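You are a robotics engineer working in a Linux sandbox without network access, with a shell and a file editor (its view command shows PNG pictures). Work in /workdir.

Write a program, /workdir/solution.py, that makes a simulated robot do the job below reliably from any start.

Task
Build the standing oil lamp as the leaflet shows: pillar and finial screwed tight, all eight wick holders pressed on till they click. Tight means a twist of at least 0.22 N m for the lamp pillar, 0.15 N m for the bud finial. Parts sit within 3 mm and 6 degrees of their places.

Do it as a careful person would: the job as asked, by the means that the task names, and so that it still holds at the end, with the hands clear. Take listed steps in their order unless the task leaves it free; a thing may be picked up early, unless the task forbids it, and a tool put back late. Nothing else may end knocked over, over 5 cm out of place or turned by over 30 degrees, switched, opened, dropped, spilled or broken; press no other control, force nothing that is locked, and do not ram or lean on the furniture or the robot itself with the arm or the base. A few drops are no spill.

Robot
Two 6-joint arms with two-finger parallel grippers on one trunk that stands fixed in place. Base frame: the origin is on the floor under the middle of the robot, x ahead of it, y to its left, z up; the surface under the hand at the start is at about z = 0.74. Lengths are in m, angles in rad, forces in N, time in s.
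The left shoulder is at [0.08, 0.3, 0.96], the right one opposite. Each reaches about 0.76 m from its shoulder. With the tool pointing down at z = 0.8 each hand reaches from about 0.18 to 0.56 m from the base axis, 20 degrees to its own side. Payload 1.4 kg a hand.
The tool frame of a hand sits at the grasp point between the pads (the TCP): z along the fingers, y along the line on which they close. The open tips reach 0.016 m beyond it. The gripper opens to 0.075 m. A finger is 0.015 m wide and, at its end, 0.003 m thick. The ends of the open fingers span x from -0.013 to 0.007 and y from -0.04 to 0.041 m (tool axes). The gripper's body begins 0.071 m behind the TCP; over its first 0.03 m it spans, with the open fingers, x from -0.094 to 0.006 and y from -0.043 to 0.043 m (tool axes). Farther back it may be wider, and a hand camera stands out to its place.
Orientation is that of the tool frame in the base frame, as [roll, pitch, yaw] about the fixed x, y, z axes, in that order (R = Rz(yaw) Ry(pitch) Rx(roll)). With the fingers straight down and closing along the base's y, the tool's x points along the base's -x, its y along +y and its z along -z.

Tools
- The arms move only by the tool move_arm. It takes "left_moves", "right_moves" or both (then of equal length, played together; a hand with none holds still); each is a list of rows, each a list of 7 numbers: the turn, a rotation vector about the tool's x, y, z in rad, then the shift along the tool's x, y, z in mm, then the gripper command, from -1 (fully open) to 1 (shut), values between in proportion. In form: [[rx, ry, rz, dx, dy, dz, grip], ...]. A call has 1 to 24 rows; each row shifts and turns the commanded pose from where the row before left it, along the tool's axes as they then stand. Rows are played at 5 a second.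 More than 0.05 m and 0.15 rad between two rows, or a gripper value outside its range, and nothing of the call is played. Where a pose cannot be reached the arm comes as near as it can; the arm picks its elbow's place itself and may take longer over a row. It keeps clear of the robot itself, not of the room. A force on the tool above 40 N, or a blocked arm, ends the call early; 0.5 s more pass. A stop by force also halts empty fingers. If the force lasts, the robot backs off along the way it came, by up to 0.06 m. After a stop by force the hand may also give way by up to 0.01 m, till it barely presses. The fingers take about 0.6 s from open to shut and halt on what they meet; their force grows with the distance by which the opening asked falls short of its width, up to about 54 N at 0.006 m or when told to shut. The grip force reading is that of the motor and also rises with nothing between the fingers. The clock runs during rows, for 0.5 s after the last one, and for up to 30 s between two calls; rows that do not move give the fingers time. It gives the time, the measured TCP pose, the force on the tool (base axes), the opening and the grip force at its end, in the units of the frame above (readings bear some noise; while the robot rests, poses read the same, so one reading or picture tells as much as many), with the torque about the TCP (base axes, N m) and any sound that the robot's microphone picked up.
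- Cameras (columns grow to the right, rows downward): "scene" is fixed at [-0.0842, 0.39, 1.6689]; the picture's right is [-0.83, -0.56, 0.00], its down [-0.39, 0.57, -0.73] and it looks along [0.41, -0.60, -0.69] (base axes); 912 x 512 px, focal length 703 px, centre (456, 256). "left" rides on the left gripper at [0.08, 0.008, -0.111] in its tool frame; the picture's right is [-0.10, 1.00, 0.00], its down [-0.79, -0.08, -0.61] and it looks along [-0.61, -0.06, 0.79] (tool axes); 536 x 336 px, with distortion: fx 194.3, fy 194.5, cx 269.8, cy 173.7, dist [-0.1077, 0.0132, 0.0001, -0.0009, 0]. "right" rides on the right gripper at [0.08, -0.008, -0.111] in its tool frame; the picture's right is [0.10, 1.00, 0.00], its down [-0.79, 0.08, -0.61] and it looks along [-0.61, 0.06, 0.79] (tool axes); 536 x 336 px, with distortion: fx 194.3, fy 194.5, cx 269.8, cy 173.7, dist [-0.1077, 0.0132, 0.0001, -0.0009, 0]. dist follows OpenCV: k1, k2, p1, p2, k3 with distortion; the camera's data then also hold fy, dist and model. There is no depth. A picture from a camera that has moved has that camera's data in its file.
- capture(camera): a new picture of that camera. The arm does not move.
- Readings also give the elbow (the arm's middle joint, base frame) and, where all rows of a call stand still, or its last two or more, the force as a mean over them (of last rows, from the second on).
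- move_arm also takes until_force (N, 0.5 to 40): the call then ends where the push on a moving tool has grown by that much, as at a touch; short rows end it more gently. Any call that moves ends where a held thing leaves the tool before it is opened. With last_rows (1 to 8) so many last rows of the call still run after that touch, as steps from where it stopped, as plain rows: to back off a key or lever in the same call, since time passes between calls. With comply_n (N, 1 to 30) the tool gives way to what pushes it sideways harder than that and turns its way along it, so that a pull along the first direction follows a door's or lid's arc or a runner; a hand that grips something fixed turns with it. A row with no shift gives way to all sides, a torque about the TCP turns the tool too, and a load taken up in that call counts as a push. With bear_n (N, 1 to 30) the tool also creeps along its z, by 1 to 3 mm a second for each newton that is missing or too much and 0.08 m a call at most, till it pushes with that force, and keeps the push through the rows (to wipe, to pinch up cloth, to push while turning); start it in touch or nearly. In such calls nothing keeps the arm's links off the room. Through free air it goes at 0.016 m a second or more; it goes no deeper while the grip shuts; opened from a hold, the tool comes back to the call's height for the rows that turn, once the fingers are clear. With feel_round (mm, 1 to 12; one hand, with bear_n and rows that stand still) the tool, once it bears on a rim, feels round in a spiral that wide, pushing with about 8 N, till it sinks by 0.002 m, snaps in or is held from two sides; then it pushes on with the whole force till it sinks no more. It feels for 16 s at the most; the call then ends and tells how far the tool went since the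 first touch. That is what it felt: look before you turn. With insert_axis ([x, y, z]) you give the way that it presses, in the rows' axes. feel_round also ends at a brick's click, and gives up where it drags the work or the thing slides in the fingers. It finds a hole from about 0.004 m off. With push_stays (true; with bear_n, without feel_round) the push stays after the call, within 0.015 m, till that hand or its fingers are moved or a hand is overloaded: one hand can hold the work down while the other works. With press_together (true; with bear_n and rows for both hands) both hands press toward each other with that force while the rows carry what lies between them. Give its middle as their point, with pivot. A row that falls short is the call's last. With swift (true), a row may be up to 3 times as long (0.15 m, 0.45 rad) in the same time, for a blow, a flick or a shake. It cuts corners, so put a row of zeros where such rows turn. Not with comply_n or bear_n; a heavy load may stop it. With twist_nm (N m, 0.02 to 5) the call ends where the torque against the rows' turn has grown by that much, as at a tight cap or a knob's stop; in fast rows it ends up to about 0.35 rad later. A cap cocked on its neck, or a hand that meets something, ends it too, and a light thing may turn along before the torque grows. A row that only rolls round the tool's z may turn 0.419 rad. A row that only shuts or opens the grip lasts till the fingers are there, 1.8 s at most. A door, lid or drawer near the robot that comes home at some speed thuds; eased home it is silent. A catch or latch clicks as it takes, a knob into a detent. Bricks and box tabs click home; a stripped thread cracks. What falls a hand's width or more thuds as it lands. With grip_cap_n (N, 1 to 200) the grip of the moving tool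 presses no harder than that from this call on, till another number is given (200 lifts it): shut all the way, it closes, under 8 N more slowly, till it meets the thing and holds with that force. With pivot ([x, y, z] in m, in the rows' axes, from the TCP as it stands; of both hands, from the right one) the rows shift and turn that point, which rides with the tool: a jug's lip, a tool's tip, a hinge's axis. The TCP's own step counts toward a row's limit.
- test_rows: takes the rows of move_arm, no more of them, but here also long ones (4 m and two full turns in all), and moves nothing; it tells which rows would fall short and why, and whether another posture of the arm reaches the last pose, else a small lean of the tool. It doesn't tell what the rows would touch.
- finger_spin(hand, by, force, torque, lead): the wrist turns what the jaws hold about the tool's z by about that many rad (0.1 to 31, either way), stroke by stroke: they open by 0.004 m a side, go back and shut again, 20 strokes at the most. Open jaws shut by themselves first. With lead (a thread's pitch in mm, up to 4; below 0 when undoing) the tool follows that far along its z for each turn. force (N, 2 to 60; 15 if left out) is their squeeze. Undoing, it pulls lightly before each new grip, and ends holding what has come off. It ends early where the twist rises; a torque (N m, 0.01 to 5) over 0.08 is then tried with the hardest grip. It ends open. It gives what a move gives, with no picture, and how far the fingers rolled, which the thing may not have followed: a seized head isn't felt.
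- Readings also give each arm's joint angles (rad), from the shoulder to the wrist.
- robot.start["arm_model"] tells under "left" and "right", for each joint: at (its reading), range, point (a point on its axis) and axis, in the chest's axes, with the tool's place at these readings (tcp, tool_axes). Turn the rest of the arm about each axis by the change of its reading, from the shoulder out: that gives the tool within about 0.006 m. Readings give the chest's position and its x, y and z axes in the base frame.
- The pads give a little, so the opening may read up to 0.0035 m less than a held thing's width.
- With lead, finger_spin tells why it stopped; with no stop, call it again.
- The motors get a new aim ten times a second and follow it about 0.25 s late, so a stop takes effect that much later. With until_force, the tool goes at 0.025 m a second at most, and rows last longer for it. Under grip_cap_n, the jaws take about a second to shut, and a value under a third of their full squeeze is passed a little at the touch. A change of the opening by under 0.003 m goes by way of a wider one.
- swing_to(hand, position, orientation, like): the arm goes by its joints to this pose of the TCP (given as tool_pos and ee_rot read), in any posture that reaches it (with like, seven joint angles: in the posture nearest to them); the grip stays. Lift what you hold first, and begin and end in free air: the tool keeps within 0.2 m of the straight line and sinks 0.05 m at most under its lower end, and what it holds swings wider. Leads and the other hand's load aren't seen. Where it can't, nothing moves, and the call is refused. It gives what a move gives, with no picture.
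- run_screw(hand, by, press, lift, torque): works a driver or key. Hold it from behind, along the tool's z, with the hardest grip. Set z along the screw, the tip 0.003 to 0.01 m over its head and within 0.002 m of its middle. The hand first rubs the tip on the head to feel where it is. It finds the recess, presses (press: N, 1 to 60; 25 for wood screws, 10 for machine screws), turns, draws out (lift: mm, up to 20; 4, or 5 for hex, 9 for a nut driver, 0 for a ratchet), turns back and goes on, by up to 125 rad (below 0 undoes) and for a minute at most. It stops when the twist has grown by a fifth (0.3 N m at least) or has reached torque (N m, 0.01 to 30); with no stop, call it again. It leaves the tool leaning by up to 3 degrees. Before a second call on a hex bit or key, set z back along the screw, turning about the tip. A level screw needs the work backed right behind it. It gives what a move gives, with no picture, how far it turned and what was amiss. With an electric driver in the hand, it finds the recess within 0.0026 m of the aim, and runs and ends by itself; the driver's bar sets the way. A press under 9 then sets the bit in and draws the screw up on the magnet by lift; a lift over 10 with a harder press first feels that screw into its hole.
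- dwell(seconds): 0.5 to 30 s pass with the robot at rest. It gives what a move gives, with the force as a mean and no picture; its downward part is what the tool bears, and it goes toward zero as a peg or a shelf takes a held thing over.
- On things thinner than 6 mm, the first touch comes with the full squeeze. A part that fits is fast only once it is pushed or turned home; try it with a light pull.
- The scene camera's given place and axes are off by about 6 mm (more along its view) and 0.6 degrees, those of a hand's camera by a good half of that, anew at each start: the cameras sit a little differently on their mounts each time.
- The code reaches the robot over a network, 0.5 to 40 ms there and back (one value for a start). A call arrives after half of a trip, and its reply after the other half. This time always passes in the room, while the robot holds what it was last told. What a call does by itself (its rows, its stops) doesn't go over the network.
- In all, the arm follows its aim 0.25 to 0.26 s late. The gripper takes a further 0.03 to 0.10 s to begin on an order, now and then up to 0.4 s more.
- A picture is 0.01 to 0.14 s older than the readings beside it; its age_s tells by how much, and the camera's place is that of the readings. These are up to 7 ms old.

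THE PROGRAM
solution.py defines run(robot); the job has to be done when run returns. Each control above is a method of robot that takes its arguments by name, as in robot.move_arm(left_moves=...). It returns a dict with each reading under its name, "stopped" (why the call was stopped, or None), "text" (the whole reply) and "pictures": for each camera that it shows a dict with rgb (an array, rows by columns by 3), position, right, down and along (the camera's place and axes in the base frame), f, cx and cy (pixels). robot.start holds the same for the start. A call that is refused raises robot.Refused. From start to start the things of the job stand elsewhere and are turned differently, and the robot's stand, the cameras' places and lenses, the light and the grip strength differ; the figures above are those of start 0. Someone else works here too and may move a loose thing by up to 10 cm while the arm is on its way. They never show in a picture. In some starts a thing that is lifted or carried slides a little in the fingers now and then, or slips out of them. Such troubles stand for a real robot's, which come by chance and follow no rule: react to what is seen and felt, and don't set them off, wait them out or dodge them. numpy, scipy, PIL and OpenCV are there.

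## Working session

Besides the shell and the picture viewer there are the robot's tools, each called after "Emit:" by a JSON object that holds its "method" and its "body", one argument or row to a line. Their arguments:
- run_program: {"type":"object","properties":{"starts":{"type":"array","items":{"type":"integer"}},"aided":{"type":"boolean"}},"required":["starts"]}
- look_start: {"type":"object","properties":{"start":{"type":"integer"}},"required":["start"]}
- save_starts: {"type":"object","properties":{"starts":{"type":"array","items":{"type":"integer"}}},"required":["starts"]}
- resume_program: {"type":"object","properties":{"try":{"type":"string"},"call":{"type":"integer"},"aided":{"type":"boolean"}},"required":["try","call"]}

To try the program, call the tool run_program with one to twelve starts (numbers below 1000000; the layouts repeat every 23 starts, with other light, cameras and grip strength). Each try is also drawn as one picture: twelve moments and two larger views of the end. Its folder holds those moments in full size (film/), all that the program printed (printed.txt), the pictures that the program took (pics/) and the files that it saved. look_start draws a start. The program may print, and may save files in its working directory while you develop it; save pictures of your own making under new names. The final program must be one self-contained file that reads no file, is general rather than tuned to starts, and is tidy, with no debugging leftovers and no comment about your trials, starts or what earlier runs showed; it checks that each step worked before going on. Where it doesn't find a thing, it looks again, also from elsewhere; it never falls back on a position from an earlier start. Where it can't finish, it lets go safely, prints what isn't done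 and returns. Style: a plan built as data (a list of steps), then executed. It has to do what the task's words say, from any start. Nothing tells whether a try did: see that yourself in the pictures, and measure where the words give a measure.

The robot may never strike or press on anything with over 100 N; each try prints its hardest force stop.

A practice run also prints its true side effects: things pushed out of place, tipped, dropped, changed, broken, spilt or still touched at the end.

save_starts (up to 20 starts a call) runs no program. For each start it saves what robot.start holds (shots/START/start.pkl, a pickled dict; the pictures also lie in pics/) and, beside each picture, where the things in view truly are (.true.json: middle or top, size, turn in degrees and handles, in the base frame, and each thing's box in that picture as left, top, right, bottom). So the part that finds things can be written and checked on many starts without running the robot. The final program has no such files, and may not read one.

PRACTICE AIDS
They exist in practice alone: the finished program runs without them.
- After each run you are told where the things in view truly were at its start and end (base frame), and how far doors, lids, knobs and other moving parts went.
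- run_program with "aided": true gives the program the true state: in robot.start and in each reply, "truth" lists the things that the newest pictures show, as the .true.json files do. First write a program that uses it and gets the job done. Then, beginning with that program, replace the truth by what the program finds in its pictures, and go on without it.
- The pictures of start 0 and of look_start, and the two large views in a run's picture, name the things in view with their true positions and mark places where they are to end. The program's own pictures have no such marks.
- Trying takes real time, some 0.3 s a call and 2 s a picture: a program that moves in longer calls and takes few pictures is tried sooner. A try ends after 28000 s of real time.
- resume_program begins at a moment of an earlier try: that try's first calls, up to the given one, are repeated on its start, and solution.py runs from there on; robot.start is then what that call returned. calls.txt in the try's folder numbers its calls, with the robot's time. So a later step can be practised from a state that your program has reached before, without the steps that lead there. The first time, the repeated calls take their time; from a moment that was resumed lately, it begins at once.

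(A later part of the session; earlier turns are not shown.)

Emit:
{"method": "run_program", "body": {
  "starts": [922,923,924,925,926,927,928,929,930,931]
}}

```text
start 922: the program ran to its end; ended at 2666 s after 1923 calls; force stops 0; side effects: none; picture: runs/048_start922/film.png
truly, at the start (base frame, m): oil lamp foot middle [0.437, -0.334, 0.797], turned 81.0 degrees; drip plate middle [0.468, -0.545, 0.752], turned 90.0 degrees; pot-shaped knop middle [0.308, -0.221, 0.755], turned -90.0 degrees; ribbed ring middle [0.452, -0.011, 0.749], turned 76.0 degrees; five-beaked oil dish middle [0.431, -0.152, 0.752], turned -78.0 degrees; lamp baluster middle [0.275, -0.057, 0.756], turned 156.0 degrees; three-beaked oil dish middle [0.423, -0.72, 0.751], turned 73.0 degrees; lamp pillar middle [0.272, -0.534, 0.804], turned -5.0 degrees; bud finial middle [0.298, -0.713, 0.764], turned 40.0 degrees; wick holder middle [0.227, -0.152, 0.755], turned 77.0 degrees; wick holder middle [0.216, -0.39, 0.755], turned 96.0 degrees; wick holder middle [0.328, -0.463, 0.747], turned 178.0 degrees; wick holder middle [0.257, -0.182, 0.755], turned -151.0 degrees; wick holder middle [0.295, -0.157, 0.755], turned 63.0 degrees; wick holder middle [0.382, -0.535, 0.755], turned -140.0 degrees; wick holder middle [0.23, -0.378, 0.747], turned 75.0 degrees
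truly, at the end (base frame, m): oil lamp foot middle [0.437, -0.335, 0.797], turned 81.0 degrees; drip plate middle [0.437, -0.335, 0.784], turned 41.0 degrees; pot-shaped knop middle [0.437, -0.335, 0.811], turned 150.0 degrees; ribbed ring middle [0.436, -0.334, 0.835], turned 52.0 degrees; five-beaked oil dish middle [0.432, -0.34, 0.896], turned -38.0 degrees; lamp baluster middle [0.437, -0.335, 0.924], turned 11.0 degrees; three-beaked oil dish middle [0.443, -0.333, 0.951], turned 107.0 degrees; lamp pillar middle [0.437, -0.335, 0.908], turned 100.0 degrees; bud finial middle [0.437, -0.335, 0.986], turned 88.0 degrees; wick holder middle [0.394, -0.32, 0.903], turned -32.0 degrees; wick holder middle [0.43, -0.361, 0.96], turned -156.0 degrees; wick holder middle [0.462, -0.327, 0.96], turned 119.0 degrees; wick holder middle [0.409, -0.37, 0.904], turned 149.0 degrees; wick holder middle [0.438, -0.29, 0.903], turned 62.0 degrees; wick holder middle [0.462, -0.372, 0.903], turned -140.0 degrees; wick holder middle [0.417, -0.316, 0.959], turned 163.0 degrees
Trouble in the step 'screw the finial tight': the finial slipped out of the fingers
The lamp is built.

start 923: the program ran to its end; ended at 2471 s after 1971 calls; force stops 0; side effects: none; picture: runs/048_start923/film.png
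truly, at the start (base frame, m): oil lamp foot middle [0.555, -0.349, 0.797], turned -3.0 degrees; drip plate middle [0.533, -0.499, 0.752], turned -91.0 degrees; pot-shaped knop middle [0.405, -0.141, 0.755], turned -56.0 degrees; ribbed ring middle [0.599, -0.015, 0.749], turned 98.0 degrees; five-beaked oil dish middle [0.527, -0.19, 0.752], turned 1.0 degrees; lamp baluster middle [0.371, -0.212, 0.756], turned -138.0 degrees; three-beaked oil dish middle [0.588, -0.663, 0.751], turned -137.0 degrees; lamp pillar middle [0.473, -0.642, 0.804], turned 34.0 degrees; bud finial middle [0.445, -0.703, 0.764], turned 124.0 degrees; wick holder middle [0.303, -0.116, 0.755], turned -61.0 degrees; wick holder middle [0.415, -0.447, 0.755], turned 44.0 degrees; wick holder middle [0.382, -0.447, 0.755], turned -10.0 degrees; wick holder middle [0.448, -0.456, 0.755], turned 25.0 degrees; wick holder middle [0.34, -0.124, 0.755], turned 89.0 degrees; wick holder middle [0.337, -0.416, 0.755], turned 137.0 degrees; wick holder middle [0.424, -0.264, 0.767], turned -41.0 degrees
truly, at the end (base frame, m): oil lamp foot middle [0.556, -0.35, 0.797], turned -3.0 degrees; drip plate middle [0.556, -0.35, 0.784], turned -103.0 degrees; pot-shaped knop middle [0.556, -0.35, 0.811], turned -80.0 degrees; ribbed ring middle [0.556, -0.35, 0.835], turned 86.0 degrees; five-beaked oil dish middle [0.557, -0.357, 0.896], turned 8.0 degrees; lamp baluster middle [0.556, -0.35, 0.924], turned 149.0 degrees; three-beaked oil dish middle [0.551, -0.346, 0.951], turned -134.0 degrees; lamp pillar middle [0.556, -0.35, 0.908], turned 57.0 degrees; bud finial middle [0.556, -0.35, 0.986], turned 164.0 degrees; wick holder middle [0.563, -0.395, 0.903], turned -156.0 degrees; wick holder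 middle [0.536, -0.332, 0.96], turned -28.0 degrees; wick holder middle [0.525, -0.318, 0.904], turned 13.0 degrees; wick holder middle [0.577, -0.311, 0.903], turned 79.0 degrees; wick holder middle [0.549, -0.377, 0.96], turned -179.0 degrees; wick holder middle [0.516, -0.37, 0.904], turned -53.0 degrees; wick holder board middle [0.393, -0.35, 0.748], turned -90.0 degrees
The lamp is built.

start 924: the program ran to its end; ended at 2462 s after 1854 calls; force stops 0; side effects: none; picture: runs/048_start924/film.png
truly, at the start (base frame, m): oil lamp foot middle [0.49, -0.312, 0.797], turned -125.0 degrees; drip plate middle [0.502, -0.507, 0.752], turned -91.0 degrees; pot-shaped knop middle [0.288, -0.2, 0.755], turned -179.0 degrees; ribbed ring middle [0.34, -0.043, 0.749], turned 95.0 degrees; five-beaked oil dish middle [0.473, -0.115, 0.752], turned 167.0 degrees; lamp baluster middle [0.341, -0.138, 0.756], turned 176.0 degrees; three-beaked oil dish middle [0.51, -0.68, 0.751], turned -13.0 degrees; lamp pillar middle [0.417, -0.441, 0.804], turned -2.0 degrees; bud finial middle [0.413, -0.533, 0.764], turned -166.0 degrees; wick holder middle [0.267, -0.313, 0.755], turned -47.0 degrees; wick holder middle [0.306, -0.456, 0.755], turned -161.0 degrees; wick holder middle [0.291, -0.414, 0.755], turned -19.0 degrees; wick holder middle [0.261, -0.357, 0.755], turned -124.0 degrees; wick holder middle [0.303, -0.489, 0.755], turned -144.0 degrees; wick holder middle [0.304, -0.633, 0.755], turned -107.0 degrees; wick holder middle [0.316, -0.602, 0.755], turned 72.0 degrees
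truly, at the end (base frame, m): oil lamp foot middle [0.491, -0.313, 0.797], turned -126.0 degrees; drip plate middle [0.49, -0.313, 0.784], turned -140.0 degrees; pot-shaped knop middle [0.491, -0.313, 0.811], turned 104.0 degrees; ribbed ring middle [0.491, -0.313, 0.835], turned 94.0 degrees; five-beaked oil dish middle [0.496, -0.317, 0.896], turned 45.0 degrees; lamp baluster middle [0.491, -0.313, 0.924], turned -149.0 degrees; three-beaked oil dish middle [0.491, -0.319, 0.951], turned -4.0 degrees; lamp pillar middle [0.491, -0.312, 0.908], turned 16.0 degrees; bud finial middle [0.491, -0.312, 0.986], turned -162.0 degrees; wick holder middle [0.447, -0.305, 0.904], turned -144.0 degrees; wick holder middle [0.516, -0.301, 0.959], turned -44.0 degrees; wick holder middle [0.469, -0.297, 0.959], turned -96.0 degrees; wick holder middle [0.471, -0.352, 0.904], turned 32.0 degrees; wick holder middle [0.532, -0.292, 0.904], turned -61.0 degrees; wick holder middle [0.523, -0.344, 0.904], turned -34.0 degrees; wick holder middle [0.485, -0.268, 0.903], turned 0.0 degrees
Trouble in the step 'slide the knop on': the knop is not where it was
The lamp is built.

start 925: the program ran to its end; ended at 2685 s after 1971 calls; force stops 0; side effects: none; picture: runs/048_start925/film.png
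truly, at the start (base frame, m): oil lamp foot middle [0.56, -0.289, 0.797], turned -95.0 degrees; drip plate middle [0.57, -0.473, 0.752], turned -85.0 degrees; pot-shaped knop middle [0.347, -0.122, 0.755], turned -31.0 degrees; ribbed ring middle [0.402, -0.009, 0.749], turned -84.0 degrees; five-beaked oil dish middle [0.557, -0.118, 0.752], turned -90.0 degrees; lamp baluster middle [0.518, 0.04, 0.756], turned 25.0 degrees; three-beaked oil dish middle [0.496, -0.678, 0.751], turned 116.0 degrees; lamp pillar middle [0.424, -0.514, 0.804], turned -11.0 degrees; bud finial middle [0.312, -0.225, 0.764], turned -141.0 degrees; wick holder middle [0.334, -0.516, 0.755], turned 146.0 degrees; wick holder middle [0.418, -0.149, 0.755], turned 90.0 degrees; wick holder middle [0.368, -0.392, 0.767], turned 16.0 degrees; wick holder middle [0.429, -0.094, 0.755], turned -43.0 degrees; wick holder middle [0.472, -0.392, 0.755], turned -146.0 degrees; wick holder middle [0.446, 0.039, 0.755], turned 167.0 degrees; wick holder middle [0.43, -0.229, 0.767], turned 45.0 degrees
truly, at the end (base frame, m): oil lamp foot middle [0.561, -0.29, 0.797], turned -95.0 degrees; drip plate middle [0.561, -0.29, 0.784], turned -61.0 degrees; pot-shaped knop middle [0.562, -0.289, 0.811], turned -8.0 degrees; ribbed ring middle [0.561, -0.29, 0.835], turned -72.0 degrees; five-beaked oil dish middle [0.556, -0.286, 0.896], turned -126.0 degrees; lamp baluster middle [0.562, -0.289, 0.924], turned -11.0 degrees; three-beaked oil dish middle [0.567, -0.292, 0.951], turned 64.0 degrees; lamp pillar middle [0.561, -0.29, 0.908], turned 21.0 degrees; bud finial middle [0.561, -0.29, 0.986], turned 83.0 degrees; wick holder middle [0.575, -0.247, 0.904], turned 146.0 degrees; wick holder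 middle [0.575, -0.333, 0.903], turned 115.0 degrees; wick holder middle [0.56, -0.262, 0.96], turned -61.0 degrees; wick holder middle [0.525, -0.263, 0.903], turned -66.0 degrees; wick holder middle [0.525, -0.316, 0.903], turned -86.0 degrees; wick holder middle [0.586, -0.301, 0.96], turned 126.0 degrees; wick holder middle [0.539, -0.304, 0.96], turned 70.0 degrees
Trouble in the step 'slide the ribbed ring on': the ribbed ring slipped out of the fingers
Trouble in the step 'screw the finial tight': the finial slipped out of the fingers
The lamp is built.

start 926: the program ran to its end; ended at 2626 s after 1905 calls; force stops 0; side effects: none; picture: runs/048_start926/film.png
truly, at the start (base frame, m): oil lamp foot middle [0.592, -0.205, 0.797], turned -90.0 degrees; drip plate middle [0.611, -0.35, 0.752], turned -97.0 degrees; pot-shaped knop middle [0.38, -0.06, 0.755], turned -50.0 degrees; ribbed ring middle [0.528, 0.111, 0.749], turned 76.0 degrees; five-beaked oil dish middle [0.589, -0.025, 0.752], turned -88.0 degrees; lamp baluster middle [0.432, 0.045, 0.756], turned -163.0 degrees; three-beaked oil dish middle [0.559, -0.63, 0.751], turned -38.0 degrees; lamp pillar middle [0.721, -0.46, 0.804], turned 150.0 degrees; bud finial middle [0.552, -0.502, 0.764], turned 31.0 degrees; wick holder middle [0.447, -0.263, 0.767], turned 29.0 degrees; wick holder middle [0.381, -0.136, 0.755], turned 171.0 degrees; wick holder middle [0.364, -0.177, 0.755], turned 132.0 degrees; wick holder middle [0.377, -0.348, 0.755], turned 67.0 degrees; wick holder middle [0.473, 0.152, 0.755], turned 3.0 degrees; wick holder middle [0.478, -0.365, 0.755], turned 119.0 degrees; wick holder middle [0.475, -0.273, 0.767], turned 178.0 degrees
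truly, at the end (base frame, m): oil lamp foot middle [0.594, -0.206, 0.797], turned -90.0 degrees; drip plate middle [0.595, -0.206, 0.784], turned -73.0 degrees; pot-shaped knop middle [0.593, -0.206, 0.811], turned -99.0 degrees; ribbed ring middle [0.594, -0.206, 0.835], turned 18.0 degrees; five-beaked oil dish middle [0.589, -0.208, 0.896], turned -67.0 degrees; lamp baluster middle [0.594, -0.206, 0.924], turned 160.0 degrees; three-beaked oil dish middle [0.592, -0.212, 0.951], turned -20.0 degrees; lamp pillar middle [0.594, -0.206, 0.908], turned 175.0 degrees; bud finial middle [0.594, -0.206, 0.986], turned 65.0 degrees; wick holder middle [0.621, -0.202, 0.959], turned 21.0 degrees; wick holder middle [0.565, -0.171, 0.905], turned 135.0 degrees; wick holder middle [0.598, -0.25, 0.905], turned 74.0 degrees; wick holder middle [0.618, -0.167, 0.903], turned -1.0 degrees; wick holder middle [0.553, -0.223, 0.904], turned -45.0 degrees; wick holder middle [0.638, -0.216, 0.904], turned 128.0 degrees; wick holder middle [0.577, -0.185, 0.96], turned 129.0 degrees
The lamp is built.

start 927: the program ran to its end; ended at 2946 s after 2253 calls; force stops 1, the hardest at 40 N; side effects: none; picture: runs/048_start927/film.png
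truly, at the start (base frame, m): oil lamp foot middle [0.52, 0.166, 0.797], turned -45.0 degrees; drip plate middle [0.62, 0.073, 0.752], turned 130.0 degrees; pot-shaped knop middle [0.191, 0.19, 0.755], turned 71.0 degrees; ribbed ring middle [0.288, 0.317, 0.749], turned -55.0 degrees; five-beaked oil dish middle [0.406, 0.279, 0.752], turned -47.0 degrees; lamp baluster middle [0.29, 0.212, 0.756], turned 148.0 degrees; three-beaked oil dish middle [0.689, -0.136, 0.751], turned -63.0 degrees; lamp pillar middle [0.786, 0.05, 0.804], turned 16.0 degrees; bud finial middle [0.533, -0.017, 0.764], turned -80.0 degrees; wick holder middle [0.34, 0.131, 0.755], turned 13.0 degrees; wick holder middle [0.496, 0.064, 0.755], turned -68.0 degrees; wick holder middle [0.341, 0.066, 0.755], turned -49.0 degrees; wick holder middle [0.476, -0.1, 0.755], turned -26.0 degrees; wick holder middle [0.574, -0.049, 0.755], turned -27.0 degrees; wick holder middle [0.325, 0.383, 0.755], turned 137.0 degrees; wick holder middle [0.345, 0.198, 0.755], turned 142.0 degrees
truly, at the end (base frame, m): oil lamp foot middle [0.52, 0.166, 0.797], turned -45.0 degrees; drip plate middle [0.521, 0.166, 0.784], turned 141.0 degrees; pot-shaped knop middle [0.521, 0.166, 0.811], turned 160.0 degrees; ribbed ring middle [0.521, 0.165, 0.835], turned 161.0 degrees; five-beaked oil dish middle [0.52, 0.159, 0.896], turned -5.0 degrees; lamp baluster middle [0.52, 0.166, 0.924], turned -127.0 degrees; three-beaked oil dish middle [0.527, 0.163, 0.951], turned 68.0 degrees; bud finial middle [0.52, 0.166, 0.986], turned -36.0 degrees; wick holder middle [0.5, 0.149, 0.96], turned 86.0 degrees; wick holder middle [0.517, 0.192, 0.96], turned 173.0 degrees; wick holder middle [0.546, 0.155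, 0.96], turned 69.0 degrees; wick holder middle [0.498, 0.204, 0.904], turned -14.0 degrees; wick holder middle [0.477, 0.155, 0.903], turned 32.0 degrees; wick holder middle [0.562, 0.147, 0.904], turned 5.0 degrees; wick holder middle [0.517, 0.12, 0.904], turned 81.0 degrees; wick holder middle [0.551, 0.199, 0.904], turned 160.0 degrees
Trouble in the step 'slide the knop on': the fingers did not close on the part
Trouble in the step 'screw the pillar tight': stopped in row 3 (left hand): the force on the tool passed its limit at 40 N (the readings are from after the stop); the commanded pose is now the measured one
The lamp is built.

start 928: the program ran to its end; ended at 2567 s after 1981 calls; force stops 0; side effects: ol board tipped; picture: runs/048_start928/film.png
truly, at the start (base frame, m): oil lamp foot middle [0.469, -0.353, 0.797], turned -90.0 degrees; drip plate middle [0.494, -0.519, 0.752], turned 51.0 degrees; pot-shaped knop middle [0.367, -0.156, 0.755], turned -92.0 degrees; ribbed ring middle [0.343, -0.073, 0.749], turned -45.0 degrees; five-beaked oil dish middle [0.48, -0.186, 0.752], turned -85.0 degrees; lamp baluster middle [0.443, -0.009, 0.756], turned 128.0 degrees; three-beaked oil dish middle [0.448, -0.682, 0.751], turned 20.0 degrees; lamp pillar middle [0.291, -0.553, 0.804], turned -128.0 degrees; bud finial middle [0.267, -0.439, 0.764], turned -113.0 degrees; wick holder middle [0.298, -0.606, 0.755], turned -15.0 degrees; wick holder middle [0.266, -0.226, 0.755], turned -96.0 degrees; wick holder middle [0.318, -0.416, 0.768], turned -39.0 degrees; wick holder middle [0.324, -0.459, 0.755], turned -134.0 degrees; wick holder middle [0.292, -0.188, 0.755], turned 129.0 degrees; wick holder middle [0.269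, -0.1, 0.755], turned -65.0 degrees; wick holder middle [0.277, -0.308, 0.755], turned 101.0 degrees
truly, at the end (base frame, m): oil lamp foot middle [0.47, -0.353, 0.797], turned -90.0 degrees; drip plate middle [0.469, -0.353, 0.784], turned 3.0 degrees; pot-shaped knop middle [0.47, -0.353, 0.811], turned -80.0 degrees; ribbed ring middle [0.469, -0.354, 0.835], turned 171.0 degrees; five-beaked oil dish middle [0.462, -0.352, 0.896], turned -94.0 degrees; lamp baluster middle [0.47, -0.354, 0.924], turned 64.0 degrees; three-beaked oil dish middle [0.476, -0.356, 0.951], turned 68.0 degrees; lamp pillar middle [0.47, -0.353, 0.908], turned -120.0 degrees; bud finial middle [0.267, -0.439, 0.764], turned -113.0 degrees; wick holder middle [0.424, -0.349, 0.904], turned -8.0 degrees; wick holder middle [0.452, -0.394, 0.904], turned -90.0 degrees; wick holder middle [0.36, -0.436, 0.747], turned 104.0 degrees; wick holder middle [0.495, -0.364, 0.96], turned -61.0 degrees; wick holder middle [0.507, -0.329, 0.904], turned 63.0 degrees; wick holder middle [0.503, -0.382, 0.904], turned 160.0 degrees; wick holder middle [0.449, -0.37, 0.96], turned -138.0 degrees
Trouble in the step 'press holder 3 on the three-beaked dish': the wick holder slipped out of the fingers
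Trouble in the step 'press holder 3 on the three-beaked dish': the wick holder is not where it was
Trouble in the step 'press holder 3 on the three-beaked dish': the wick holder is not where it was
Trouble in the step 'press holder 3 on the three-beaked dish': the wick holder is not where it was
Trouble in the step 'press holder 3 on the three-beaked dish': the fingers met something
Trouble in the step 'press holder 3 on the three-beaked dish': the fingers met something
Trouble in the step 'press holder 3 on the three-beaked dish': the wick holder is not where it was
Not done: press holder 3 on the three-beaked dish; bring the beaks in line; screw the finial tight; take the hands away

start 929: the program ran to its end; ended at 2796 s after 1974 calls; force stops 0; side effects: none; picture: runs/048_start929/film.png
truly, at the start (base frame, m): oil lamp foot middle [0.567, 0.052, 0.797], turned -50.0 degrees; drip plate middle [0.675, -0.039, 0.752], turned -45.0 degrees; pot-shaped knop middle [0.279, 0.328, 0.755], turned -158.0 degrees; ribbed ring middle [0.366, 0.284, 0.749], turned -78.0 degrees; five-beaked oil dish middle [0.435, 0.175, 0.752], turned -44.0 degrees; lamp baluster middle [0.234, 0.13, 0.756], turned 126.0 degrees; three-beaked oil dish middle [0.76, -0.235, 0.751], turned -94.0 degrees; lamp pillar middle [0.582, -0.098, 0.804], turned -30.0 degrees; bud finial middle [0.621, -0.155, 0.764], turned -148.0 degrees; wick holder middle [0.419, 0.057, 0.767], turned 37.0 degrees; wick holder middle [0.283, 0.154, 0.755], turned 162.0 degrees; wick holder middle [0.747, -0.08, 0.755], turned -69.0 degrees; wick holder middle [0.389, -0.056, 0.755], turned 49.0 degrees; wick holder middle [0.317, 0.084, 0.755], turned 64.0 degrees; wick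 holder middle [0.404, -0.116, 0.755], turned -153.0 degrees; wick holder middle [0.327, 0.035, 0.755], turned 145.0 degrees
truly, at the end (base frame, m): oil lamp foot middle [0.567, 0.051, 0.797], turned -49.0 degrees; drip plate middle [0.568, 0.05, 0.784], turned -21.0 degrees; pot-shaped knop middle [0.567, 0.05, 0.811], turned 95.0 degrees; ribbed ring middle [0.568, 0.05, 0.835], turned -30.0 degrees; five-beaked oil dish middle [0.565, 0.045, 0.896], turned -26.0 degrees; lamp baluster middle [0.568, 0.05, 0.924], turned -148.0 degrees; three-beaked oil dish middle [0.564, 0.056, 0.951], turned -146.0 degrees; lamp pillar middle [0.567, 0.051, 0.908], turned -17.0 degrees; bud finial middle [0.567, 0.051, 0.986], turned -118.0 degrees; wick holder middle [0.556, 0.026, 0.959], turned 149.0 degrees; wick holder middle [0.607, 0.072, 0.903], turned -137.0 degrees; wick holder middle [0.553, 0.073, 0.959], turned 47.0 degrees; wick holder middle [0.595, 0.052, 0.96], turned 0.0 degrees; wick holder middle [0.559, 0.095, 0.903], turned 151.0 degrees; wick holder middle [0.548, 0.01, 0.903], turned -161.0 degrees; wick holder middle [0.523, 0.057, 0.903], turned 178.0 degrees
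The lamp is built.

start 930: the program ran to its end; ended at 2365 s after 1739 calls; force stops 0; side effects: none; picture: runs/048_start930/film.png
truly, at the start (base frame, m): oil lamp foot middle [0.454, 0.056, 0.797], turned -93.0 degrees; drip plate middle [0.462, -0.101, 0.752], turned -85.0 degrees; pot-shaped knop middle [0.316, 0.189, 0.755], turned -70.0 degrees; ribbed ring middle [0.508, 0.403, 0.749], turned -47.0 degrees; five-beaked oil dish middle [0.448, 0.227, 0.752], turned -83.0 degrees; lamp baluster middle [0.323, 0.375, 0.756], turned -32.0 degrees; three-beaked oil dish middle [0.349, -0.224, 0.751], turned -88.0 degrees; lamp pillar middle [0.266, -0.109, 0.804], turned 28.0 degrees; bud finial middle [0.364, -0.318, 0.764], turned -156.0 degrees; wick holder middle [0.452, 0.349, 0.755], turned -29.0 degrees; wick holder middle [0.229, 0.262, 0.755], turned -43.0 degrees; wick holder middle [0.214, -0.191, 0.755], turned -84.0 degrees; wick holder middle [0.326, 0.282, 0.755], turned 31.0 degrees; wick holder middle [0.339, 0.248, 0.755], turned -90.0 degrees; wick holder middle [0.251, -0.175, 0.755], turned 156.0 degrees; wick holder middle [0.467, -0.238, 0.755], turned -45.0 degrees
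truly, at the end (base frame, m): oil lamp foot middle [0.454, 0.055, 0.797], turned -94.0 degrees; drip plate middle [0.455, 0.055, 0.784], turned -169.0 degrees; pot-shaped knop middle [0.454, 0.055, 0.811], turned 2.0 degrees; ribbed ring middle [0.454, 0.054, 0.835], turned -120.0 degrees; five-beaked oil dish middle [0.449, 0.051, 0.896], turned -64.0 degrees; lamp baluster middle [0.455, 0.054, 0.924], turned -154.0 degrees; three-beaked oil dish middle [0.448, 0.051, 0.951], turned -66.0 degrees; lamp pillar middle [0.454, 0.055, 0.908], turned 114.0 degrees; bud finial middle [0.454, 0.055, 0.986], turned -160.0 degrees; wick holder middle [0.499, 0.047, 0.903], turned -40.0 degrees; wick holder middle [0.423, 0.086, 0.904], turned 4.0 degrees; wick holder middle [0.457, 0.081, 0.96], turned -35.0 degrees; wick holder middle [0.414, 0.034, 0.903], turned 127.0 degrees; wick holder middle [0.476, 0.094, 0.904], turned -55.0 degrees; wick holder middle [0.476, 0.038, 0.959], turned -113.0 degrees; wick holder middle [0.43, 0.043, 0.96], turned -65.0 degrees
The lamp is built.

start 931: the program ran to its end; ended at 3234 s after 2451 calls; force stops 0; side effects: none; picture: runs/048_start931/film.png
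truly, at the start (base frame, m): oil lamp foot middle [0.531, -0.164, 0.797], turned -89.0 degrees; drip plate middle [0.572, -0.32, 0.752], turned -89.0 degrees; pot-shaped knop middle [0.386, 0.013, 0.755], turned -99.0 degrees; ribbed ring middle [0.322, 0.018, 0.749], turned -133.0 degrees; five-beaked oil dish middle [0.515, 0.041, 0.752], turned -82.0 degrees; lamp baluster middle [0.363, 0.104, 0.756], turned -92.0 degrees; three-beaked oil dish middle [0.472, -0.46, 0.751], turned -61.0 degrees; lamp pillar middle [0.364, -0.468, 0.804], turned 120.0 degrees; bud finial middle [0.388, -0.326, 0.764], turned 142.0 degrees; wick holder middle [0.444, 0.167, 0.755], turned -61.0 degrees; wick holder middle [0.388, -0.254, 0.755], turned 4.0 degrees; wick holder middle [0.342, -0.181, 0.767], turned 88.0 degrees; wick holder middle [0.306, -0.37, 0.755], turned 105.0 degrees; wick holder middle [0.335, -0.118, 0.767], turned -172.0 degrees; wick holder middle [0.513, -0.066, 0.755], turned 178.0 degrees; wick holder middle [0.335, -0.318, 0.755], turned -149.0 degrees
truly, at the end (base frame, m): oil lamp foot middle [0.533, -0.164, 0.797], turned -90.0 degrees; drip plate middle [0.534, -0.164, 0.784], turned -138.0 degrees; pot-shaped knop middle [0.533, -0.163, 0.811], turned -76.0 degrees; ribbed ring middle [0.534, -0.164, 0.835], turned 106.0 degrees; five-beaked oil dish middle [0.534, -0.157, 0.896], turned 174.0 degrees; lamp baluster middle [0.534, -0.164, 0.924], turned -130.0 degrees; three-beaked oil dish middle [0.527, -0.164, 0.951], turned -92.0 degrees; lamp pillar middle [0.533, -0.164, 0.908], turned 157.0 degrees; bud finial middle [0.533, -0.164, 0.986], turned 105.0 degrees; wick holder middle [0.503, -0.197, 0.904], turned -85.0 degrees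; wick holder middle [0.577, -0.155, 0.904], turned -139.0 degrees; wick holder middle [0.546, -0.188, 0.96], turned 45.0 degrees; wick holder middle [0.507, -0.163, 0.96], turned -135.0 degrees; wick holder middle [0.492, -0.146, 0.904], turned 114.0 degrees; wick holder middle [0.555, -0.203, 0.903], turned 144.0 degrees; wick holder board middle [0.376, -0.125, 0.748], turned -90.0 degrees
Trouble in the step 'slide the knop on': the knop is not where it was
Trouble in the step 'slide the five-beaked dish on': the five-beaked dish does not go on
Trouble in the step 'press holder 1 on the five-beaked dish': the wick holder does not go on
The lamp is built.
```

```bash
cd /workdir; cmp solution.py dev/sol_048.py && echo same; ls runs/048_start928; head -c 600 runs/048_start928/calls.txt; echo; for s in 922 923 924 925 926 927 928 929 930 931; do echo -n "$s snaps $(grep -c snap runs/048_start$s/calls.txt) thud $(grep -c thud runs/048_start$s/calls.txt); "; done; echo; ls runs/048_start928/pics | grep png | tail -150 | tr '\n' ' '; ls runs/048_start928/film; cat dev/calls.py
```

```text
same
calls.txt
film
film.png
pics
printed.txt
solution.py
1 2.8 s move_arm
2 5.5 s move_arm
3 9.8 s move_arm
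4 10.6 s move_arm
5 10.6 s capture
6 13.3 s move_arm
7 14.0 s move_arm
8 14.7 s move_arm
9 14.7 s capture
10 17.3 s move_arm
11 18.0 s move_arm
12 18.0 s capture
13 21.2 s move_arm
14 21.9 s move_arm
15 21.9 s capture
16 24.4 s move_arm
17 25.1 s move_arm
18 25.1 s capture
19 27.5 s move_arm
20 28.2 s move_arm
21 28.2 s capture
22 31.4 s move_arm
23 32.1 s move_arm
24 32.1 s capture
25 34.0 s move_arm
26 34.8 s move_arm
27 34.8 s capture
28 37.4 s move_arm
29 38.1 s move_arm
30 38.1 s capture
31 40.7 s move_arm
32 41.4 s move_arm
33 41.4 s cap
922 snaps 0 thud 0; 923 snaps 0 thud 0; 924 snaps 0 thud 0; 925 snaps 0 thud 0; 926 snaps 0 thud 0; 927 snaps 0 thud 0; 928 snaps 0 thud 0; 929 snaps 0 thud 0; 930 snaps 0 thud 0; 931 snaps 0 thud 0; 
1814_right.png 1818_right.png 1822_right.png 1825_left.png 1829_left.png 182_right.png 1832_left.png 1835_left.png 1838_left.png 1841_left.png 1844_left.png 1847_left.png 1851_left.png 1855_left.png 1858_left.png 1861_right.png 1865_right.png 1870_right.png 1882_right.png 1885_right.png 1888_right.png 1891_right.png 1894_right.png 1897_right.png 1900_right.png 1903_right.png 1906_right.png 1909_right.png 190_right.png 1912_right.png 1916_left.png 1919_left.png 1922_left.png 1925_left.png 1928_left.png 1931_left.png 1935_left.png 1938_left.png 1942_left.png 1945_left.png 1948_left.png 1951_right.png 1954_right.png 1957_right.png 1960_right.png 1963_right.png 1967_right.png 1970_right.png 1973_right.png 1977_right.png 1980_right.png 1983_right.png 1986_left.png 1989_left.png 1992_left.png 1995_left.png 1998_left.png 2001_left.png 2005_left.png 2008_left.png 2011_left.png 2015_left.png 2018_left.png 2021_right.png 2025_right.png 2029_right.png 202_right.png 2033_right.png 2037_right.png 2041_right.png 2047_right.png 206_right.png 212_right.png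 249_right.png 253_right.png 257_right.png 263_right.png 276_right.png 280_right.png 287_right.png 315_right.png 320_right.png 324_right.png 330_right.png 344_right.png 347_right.png 354_right.png 366_right.png 397_right.png 405_right.png 426_right.png 442_right.png 455_right.png 471_right.png 486_right.png 499_right.png 513_right.png 526_right.png 541_right.png 561_right.png 565_right.png 569_right.png 575_right.png 587_right.png 591_right.png 598_right.png 640_right.png 645_right.png 649_right.png 655_right.png 668_right.png 673_right.png 680_right.png 693_right.png 712_right.png 717_right.png 721_right.png 727_right.png 739_right.png 742_right.png 748_right.png 768_right.png 772_right.png 775_right.png 781_right.png 793_right.png 797_right.png 804_right.png 824_right.png 827_right.png 831_right.png 837_right.png 851_right.png 854_right.png 859_right.png 874_right.png 890_right.png 907_right.png 911_right.png 915_right.png 923_right.png 935_right.png 938_right.png 943_right.png 962_right.png 967_right.png 971_right.png 978_right.png 990_right.png 993_right.png 00_0s.png
01_51s.png
02_154s.png
03_243s.png
04_377s.png
05_576s.png
06_885s.png
07_1089s.png
08_1340s.png
09_1651s.png
10_2146s.png
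11_2567s.png
"""RUN lo hi: captures with call numbers and read poses"""
import json,glob,os,sys,pickle
sys.path.insert(0,'/workdir/src')
from a_base import *
st=pickle.load(open('shots/0/start.pkl','rb')); M={s:ArmModel(st,s) for s in('left','right')}
np.set_printoptions(precision=0,suppress=True,linewidth=200)
run,lo,hi=sys.argv[1],int(sys.argv[2]),int(sys.argv[3])
L=[l.split() for l in open('runs/%s/calls.txt'%run)]
caps=[int(l[0]) for l in L if l[3]=='capture']; T={int(l[0]):float(l[1]) for l in L}
fs=sorted([f for f in glob.glob('runs/%s/pics/*.json'%run) if not os.path.basename(f).startswith('000')],key=lambda f:int(os.path.basename(f).split('_')[0]))
for c,f in zip(caps,fs):
    n,s=os.path.basename(f)[:-5].split('_')
    if s=='scene': continue
    t=camera_pose(json.load(open(f)))@inverse(M[s].mount); q=M[s].solve(t)[0]/DEG
    if lo<=c<=hi: print('call %d pic %s%s %.0fs %d,%d,%d t%.0f q%s'%(c,n,s[0],T[c],*(t[:3,3]*1e3),np.arccos(-t[2,2])/DEG,q))
if len(sys.argv)>4: print(' '.join('%s:%s%s'%(l[0],l[1],'c' if l[3]=='capture' else '' if len(l)<5 else '['+' '.join(l[4:])+']') for l in L if lo<=int(l[0])<=hi))
```

View /workdir/runs/048_start928/film.png

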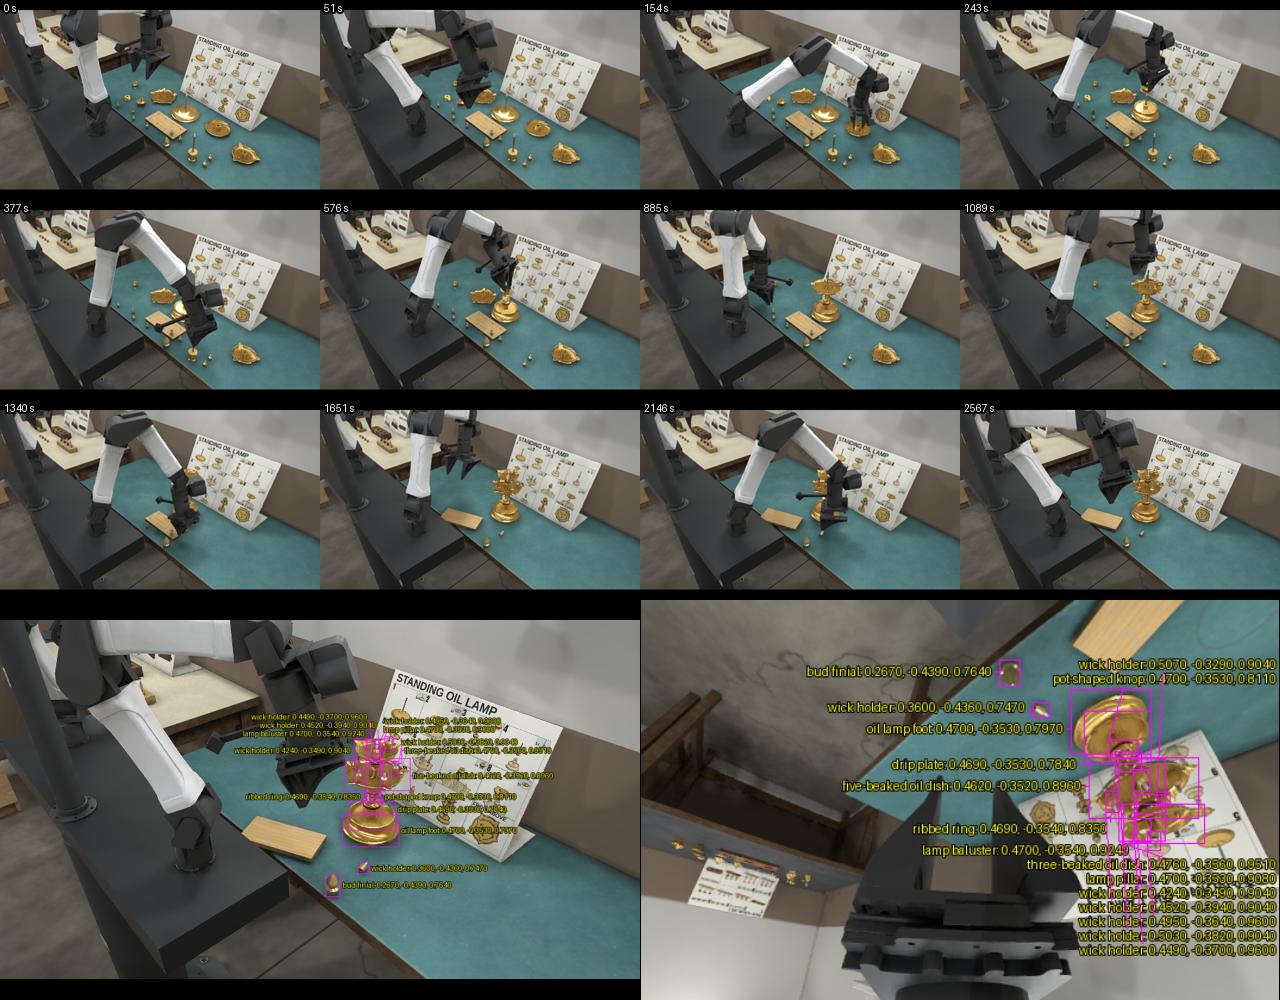

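```bash
cd /workdir && OMP_NUM_THREADS=1 timeout 60 python3 dev/calls.py 048_start928 1270 1400 x | cut -c1-900 | head -50
```

```text
call 1274 pic 1335l 1599s 312,-226,816 t35 q[65. 56. 63. 26. 91.  2.]
call 1278 pic 1339l 1604s 337,-208,797 t54 q[ 53.  57.  74.  11.  49. -39.]
call 1283 pic 1344r 1617s 243,-357,1000 t1 q[-11. -10. 109.  81.  90. -32.]
call 1286 pic 1347r 1621s 190,-466,1012 t18 q[-52. -19. 113.  69.  88.  -9.]
call 1289 pic 1350r 1624s 232,-455,950 t5 q[-47.  -4. 114.  66.  94.  41.]
call 1293 pic 1354r 1629s 303,-398,1039 t26 q[-21. -14. 105.  65.  96.  11.]
call 1297 pic 1358r 1633s 319,-331,948 t8 q[-11.  -1. 111.  66.  97.  62.]
call 1300 pic 1361r 1637s 249,-273,1010 t14 q[  7. -20. 113.  75.  97.  30.]
call 1303 pic 1364r 1641s 337,-213,968 t20 q[ 15.  -4. 111.  56.  79. -29.]
call 1306 pic 1367r 1644s 281,-95,998 t27 q[ 44.  -9. 110.  52.  94.  11.]
call 1310 pic 1371r 1648s 285,-145,1018 t16 q[ 35.  -2.  97.  76. 103.  55.]
call 1313 pic 1375r 1652s 310,-195,950 t12 q[20. 21. 90. 81. 89.  9.]
call 1316 pic 1378r 1656s 185,-446,1018 t20 q[-49. -25. 115.  70.  90.   0.]
call 1319 pic 1381l 1661s 235,362,1001 t2 q[-11. -11. 110.  81.  92. -32.]
call 1322 pic 1384l 1664s 179,468,1011 t17 q[-52. -20. 113.  70.  91.  -8.]
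call 1325 pic 1387l 1668s 222,458,949 t6 q[-47.  -4. 115.  67.  96.  41.]
call 1328 pic 1390l 1671s 296,404,1039 t26 q[-21. -15. 105.  66.  98.  12.]
call 1331 pic 1393l 1675s 314,340,948 t10 q[-12.  -1. 112.  67.  99.  62.]
call 1334 pic 1396l 1678s 247,282,1009 t14 q[  7. -20. 113.  75.  99.  30.]
call 1337 pic 1399l 1682s 334,222,967 t19 q[ 15.  -4. 111.  56.  81. -29.]
call 1340 pic 1402l 1685s 284,105,1000 t27 q[ 43. -10. 110.  53.  96.  11.]
call 1343 pic 1405l 1689s 286,153,1020 t17 q[ 34.  -2.  96.  77. 105.  55.]
call 1346 pic 1408l 1692s 308,204,950 t13 q[20. 21. 91. 82. 90.  9.]
call 1349 pic 1411l 1697s 183,446,1019 t20 q[-50. -26. 115.  70.  90.   0.]
call 1352 pic 1414r 1709s 278,-336,980 t4 q[ -4.  -7. 110.  74.  87. -44.]
call 1355 pic 1417r 1712s 232,-469,992 t22 q[-46. -17. 116.  60.  83. -19.]
call 1358 pic 1420r 1716s 277,-446,930 t8 q[-36.   1. 114.  58.  95.  34.]
call 1361 pic 1423r 1720s 341,-371,1019 t30 q[-14. -13. 110.  54.  91.   1.]
call 1364 pic 1426r 1724s 351,-295,929 t12 q[ -0.   5. 110.  58. 100.  54.]
call 1367 pic 1429r 1727s 273,-240,990 t18 q[ 16. -17. 117.  64.  96.  21.]
call 1370 pic 1432r 1731s 348,-161,947 t25 q[ 22.   2. 111.  50.  73. -40.]
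call 1373 pic 1435r 1734s 270,-45,980 t32 q[ 50.  -7. 114.  41.  89.   0.]
call 1376 pic 1438r 1738s 280,-95,998 t20 q[ 45.   0.  99.  67. 104.  46.]
call 1380 pic 1443r 1742s 319,-146,929 t8 q[30. 25. 88. 76. 90.  1.]
call 1384 pic 1447r 1748s 187,-447,1019 t20 q[-49. -25. 115.  70.  90.   0.]
call 1387 pic 1450l 1753s 272,342,979 t3 q[ -4.  -8. 111.  74.  89. -43.]
call 1391 pic 1454l 1757s 224,470,990 t20 q[-46. -17. 116.  61.  86. -19.]
call 1394 pic 1457l 1761s 269,451,927 t9 q[-36.   1. 115.  59.  98.  34.]
call 1397 pic 1460l 1764s 336,379,1017 t29 q[-15. -13. 109.  55.  93.   1.]
call 1400 pic 1463l 1768s 348,304,929 t14 q[ -1.   4. 110.  59. 102.  54.]
1270:1595.6 1271:1597.9 1272:1598.6 1273:1599.3 1274:1599.3c 1275:1602.4 1276:1603.2 1277:1603.9 1278:1603.9c 1279:1609.5 1280:1612.5 1281:1616.2 1282:1616.9 1283:1616.9c 1284:1619.9 1285:1620.7 1286:1620.7c 1287:1623.4 1288:1624.2 1289:1624.2c 1290:1627.5 1291:1628.2 1292:1628.9 1293:1628.9c 1294:1631.7 1295:1632.4 1296:1633.2 1297:1633.2c 1298:1635.9 1299:1636.7 1300:1636.7c 1301:1640.1 1302:1640.8 1303:1640.8c 1304:1643.0 1305:1643.8 1306:1643.8c 1307:1646.7 1308:1647.4 1309:1648.1 1310:1648.1c 1311:1650.8 1312:1651.5 1313:1651.5c 1314:1655.8 1315:1656.5 1316:1656.5c 1317:1659.9 1318:1660.6 1319:1660.6c 1320:1663.5 1321:1664.2 1322:1664.2c 1323:1666.8 1324:1667.5 1325:1667.5c 1326:1670.7 1327:1671.4 1328:1671.4c 1329:1674.1 1330:1674.8 1331:1674.8c 1332:1677.5 1333:1678.2 1334:1678.2c 1335:1681.5 1336:1682.3 1337:1682.3c 1338:1684.4 1339:1685.1 1340:1685.1c 1341:1688.1 1342:1688.8 134
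```

```bash
cd /workdir && OMP_NUM_THREADS=1 timeout 60 python3 dev/calls.py 048_start928 1100 1215 > /tmp/c.txt; cat /tmp/c.txt | cut -c1-100; python3 - <<'EOF'
import cv2,numpy as np,re
L=[l.split() for l in open('/tmp/c.txt')]
L=[l for l in L if 1440>int(l[4][:-1])>1355][:12]
ims=[]
for l in L:
    im=cv2.imread('runs/048_start928/pics/%s_%s.png'%(l[3][:-1],'right' if l[3][-1]=='r' else 'left')); cv2.putText(im,l[1]+' '+l[4],(5,20),0,.7,(0,255,255),2); ims.append(im)
ims+=[0*ims[0]]*(12-len(ims))
cv2.imwrite('view/f928.png',np.vstack([np.hstack(ims[i:i+3]) for i in range(0,12,3)]))
EOF
```

```text
call 1103 pic 1161r 1373s 476,-353,1012 t21 q[-8. 25. 67. 68. 87. -6.]
call 1107 pic 1165r 1381s 275,-275,808 t15 q[ 26.  14. 137.  36. 103. -60.]
call 1111 pic 1169r 1386s 268,-330,810 t34 q[-24.   4. 144.  36.  56. -97.]
call 1119 pic 1177r 1400s 276,-300,791 t25 q[  8.   6. 146.  29. 115.  93.]
call 1131 pic 1190r 1411s 276,-300,791 t25 q[  8.   6. 146.  29. 115.  93.]
call 1135 pic 1194r 1420s 414,-372,994 t24 q[-16.  17.  81.  76.  66. -74.]
call 1141 pic 1200r 1426s 455,-381,985 t25 q[-16.  25.  72.  76.  66. -74.]
call 1164 pic 1223r 1448s 444,-399,1009 t28 q[-19.  17.  78.  71.  66. -76.]
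call 1168 pic 1227r 1454s 307,-425,827 t24 q[-33.  10. 130.  37.  66. -82.]
call 1171 pic 1230r 1458s 312,-413,827 t15 q[-24.   8. 133.  25.  90.   1.]
call 1177 pic 1236r 1464s 315,-412,804 t26 q[-21.   5. 144.   7. 102.  25.]
call 1191 pic 1250r 1477s 314,-411,804 t26 q[-20.   6. 144.   8. 102.  27.]
call 1200 pic 1260r 1494s 310,-308,957 t9 q[  2.  -3. 112.  67.  83. -56.]
call 1203 pic 1263r 1497s 277,-461,970 t25 q[-40. -12. 118.  52.  77. -31.]
call 1206 pic 1266r 1501s 320,-428,908 t12 q[-27.   5. 115.  49.  96.  25.]
call 1210 pic 1270r 1506s 378,-335,997 t33 q[ -8. -10. 113.  44.  84.  -9.]
call 1213 pic 1273r 1509s 376,-250,907 t16 q[  9.   9. 110.  49. 101.  45.]
```

View /workdir/view/f928.png

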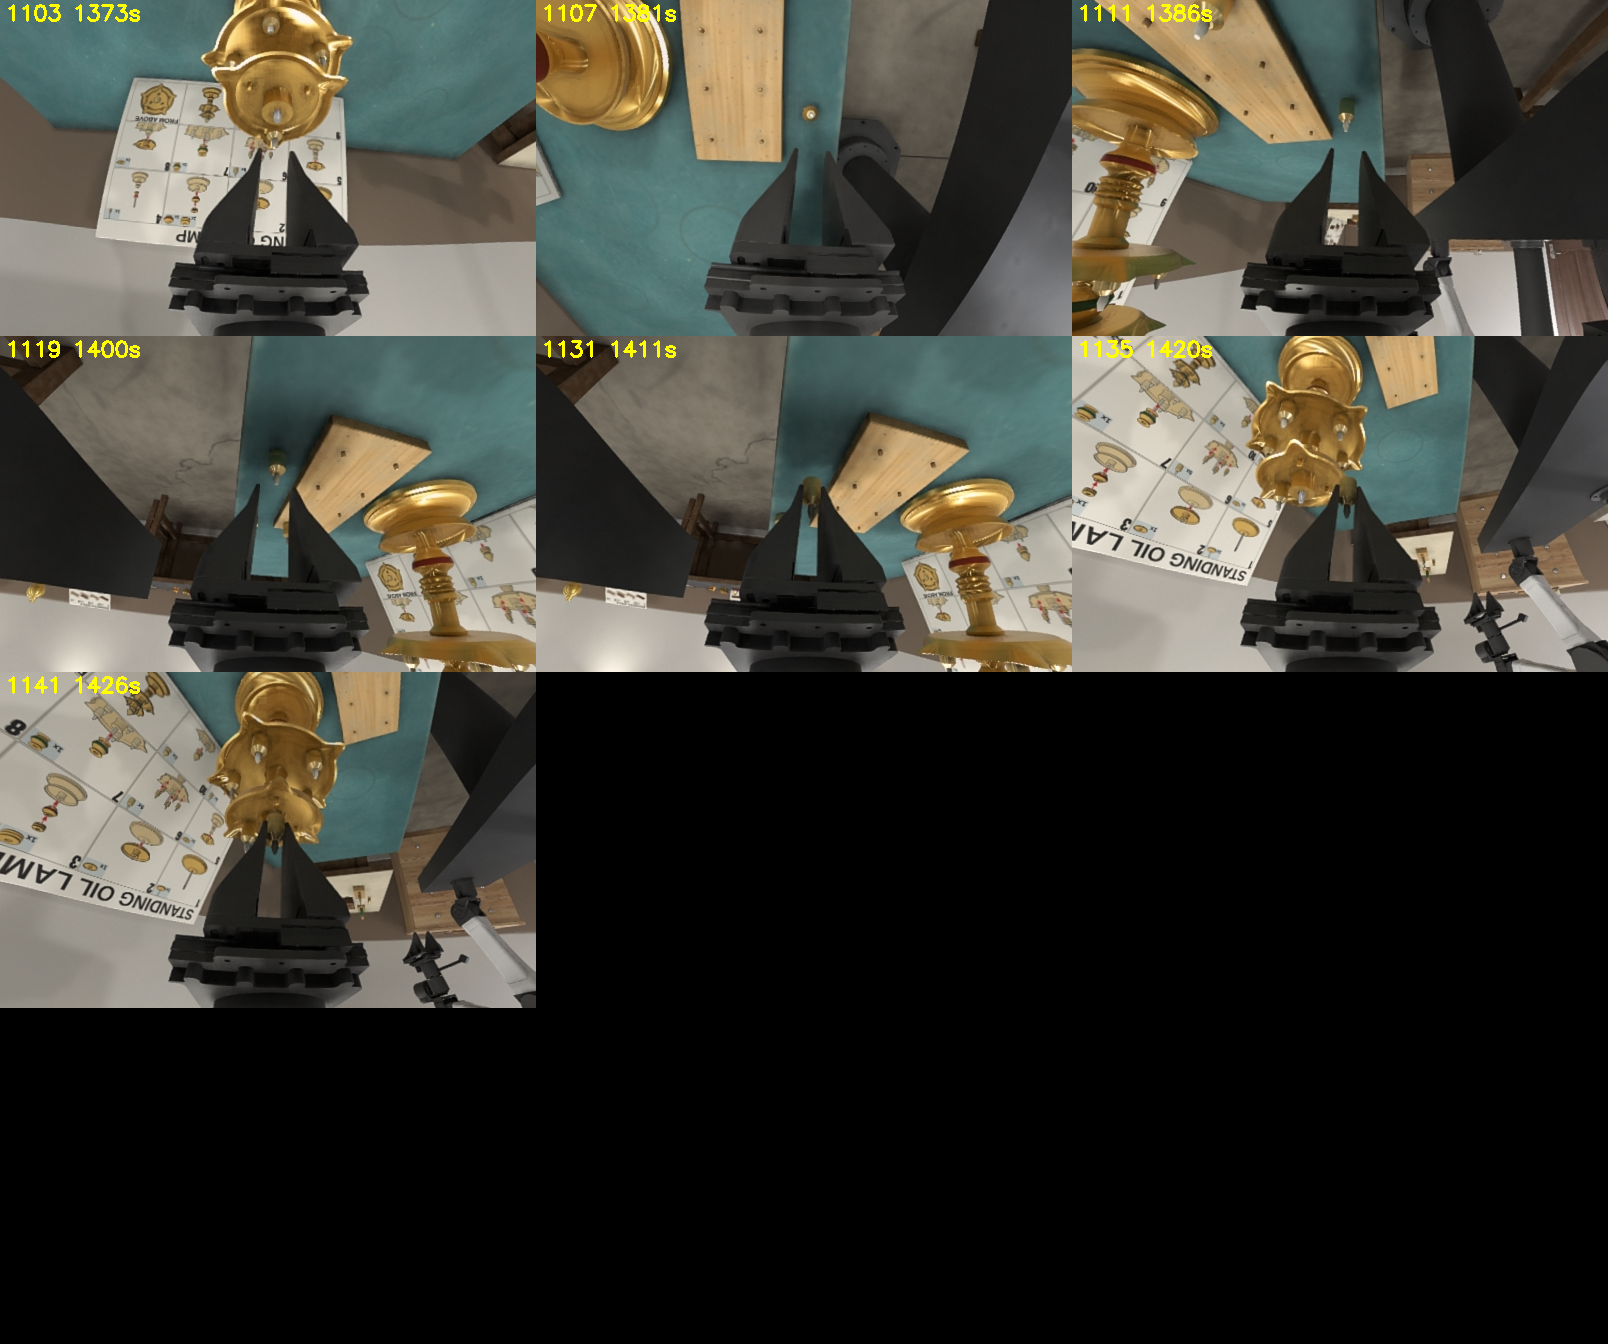

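```bash
cd /workdir && python3 - <<'EOF'
import cv2,numpy as np
ims=[]
for n in (1227,1230,1236,1250,1260,1263):
    im=cv2.imread('runs/048_start928/pics/%d_right.png'%n); im=cv2.resize(im[:250,100:440],None,fx=1.6,fy=1.6,interpolation=cv2.INTER_CUBIC) if n<1255 else cv2.resize(im,(544,400)); cv2.putText(im,str(n),(5,20),0,.7,(0,255,255),2); ims.append(im)
cv2.imwrite('view/f928.png',np.vstack([np.hstack(ims[i:i+3]) for i in range(0,6,3)]))
EOF
sed -n '1177,1200p' runs/048_start928/calls.txt | awk '{printf "%s:%s%s ",$1,$2,($4=="capture"?"c":"")}'; echo; grep -n "HOLDER\b" src/b_shapes.py | head; grep -n "BOARD" src/e_bench.py | head -20
```

```text
1177:1464.4c 1178:1465.5 1179:1466.4 1180:1467.3 1181:1468.3 1182:1469.2 1183:1470.1 1184:1471.0 1185:1471.9 1186:1472.8 1187:1474.2 1188:1475.5 1189:1476.2 1190:1476.9 1191:1476.9c 1192:1481.1 1193:1481.8 1194:1482.5 1195:1483.6 1196:1486.6 1197:1491.6 1198:1492.9 1199:1493.6 1200:1493.6c 
116:HOLDER = Shape("wick holder", [(0, 0), (6.85, 0), (6.85, 16.7), (3.8, 20.2), (1.9, 20.5), (2.8, 24.3), (1.1, 31),
118:SHAPES = (FOOT, DRIP_PLATE, KNOP, RING, PILLAR, FIVE_DISH, BALUSTER, THREE_DISH, FINIAL, HOLDER)
65:    BOARD, BOARD_HEIGHT = (0.086, 0.18), 0.012
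78:        slices = [(table, warm, pale), Overhead.votes(views, masks, self.BOARD_HEIGHT)]
80:        self.board = Overhead.lay(blur(np.float32(solid * within), 2), self.BOARD)
81:        (depth, width), (short, long) = self.STAND, np.array(self.BOARD) - 0.003
92:            apply(self.board, sheet((-short / 2, -long / 2, self.BOARD_HEIGHT), (short, 0, 0), (0, long, 0), 0.005))])
96:        return np.r_[point[:2], TABLE_Z + self.BOARD_HEIGHT * (inset(self.board, self.BOARD, point) > 0)]
116:        top, bottom = (view.region(apply(self.board, rectangle(self.BOARD, z))) for z in (self.BOARD_HEIGHT, 0))
```

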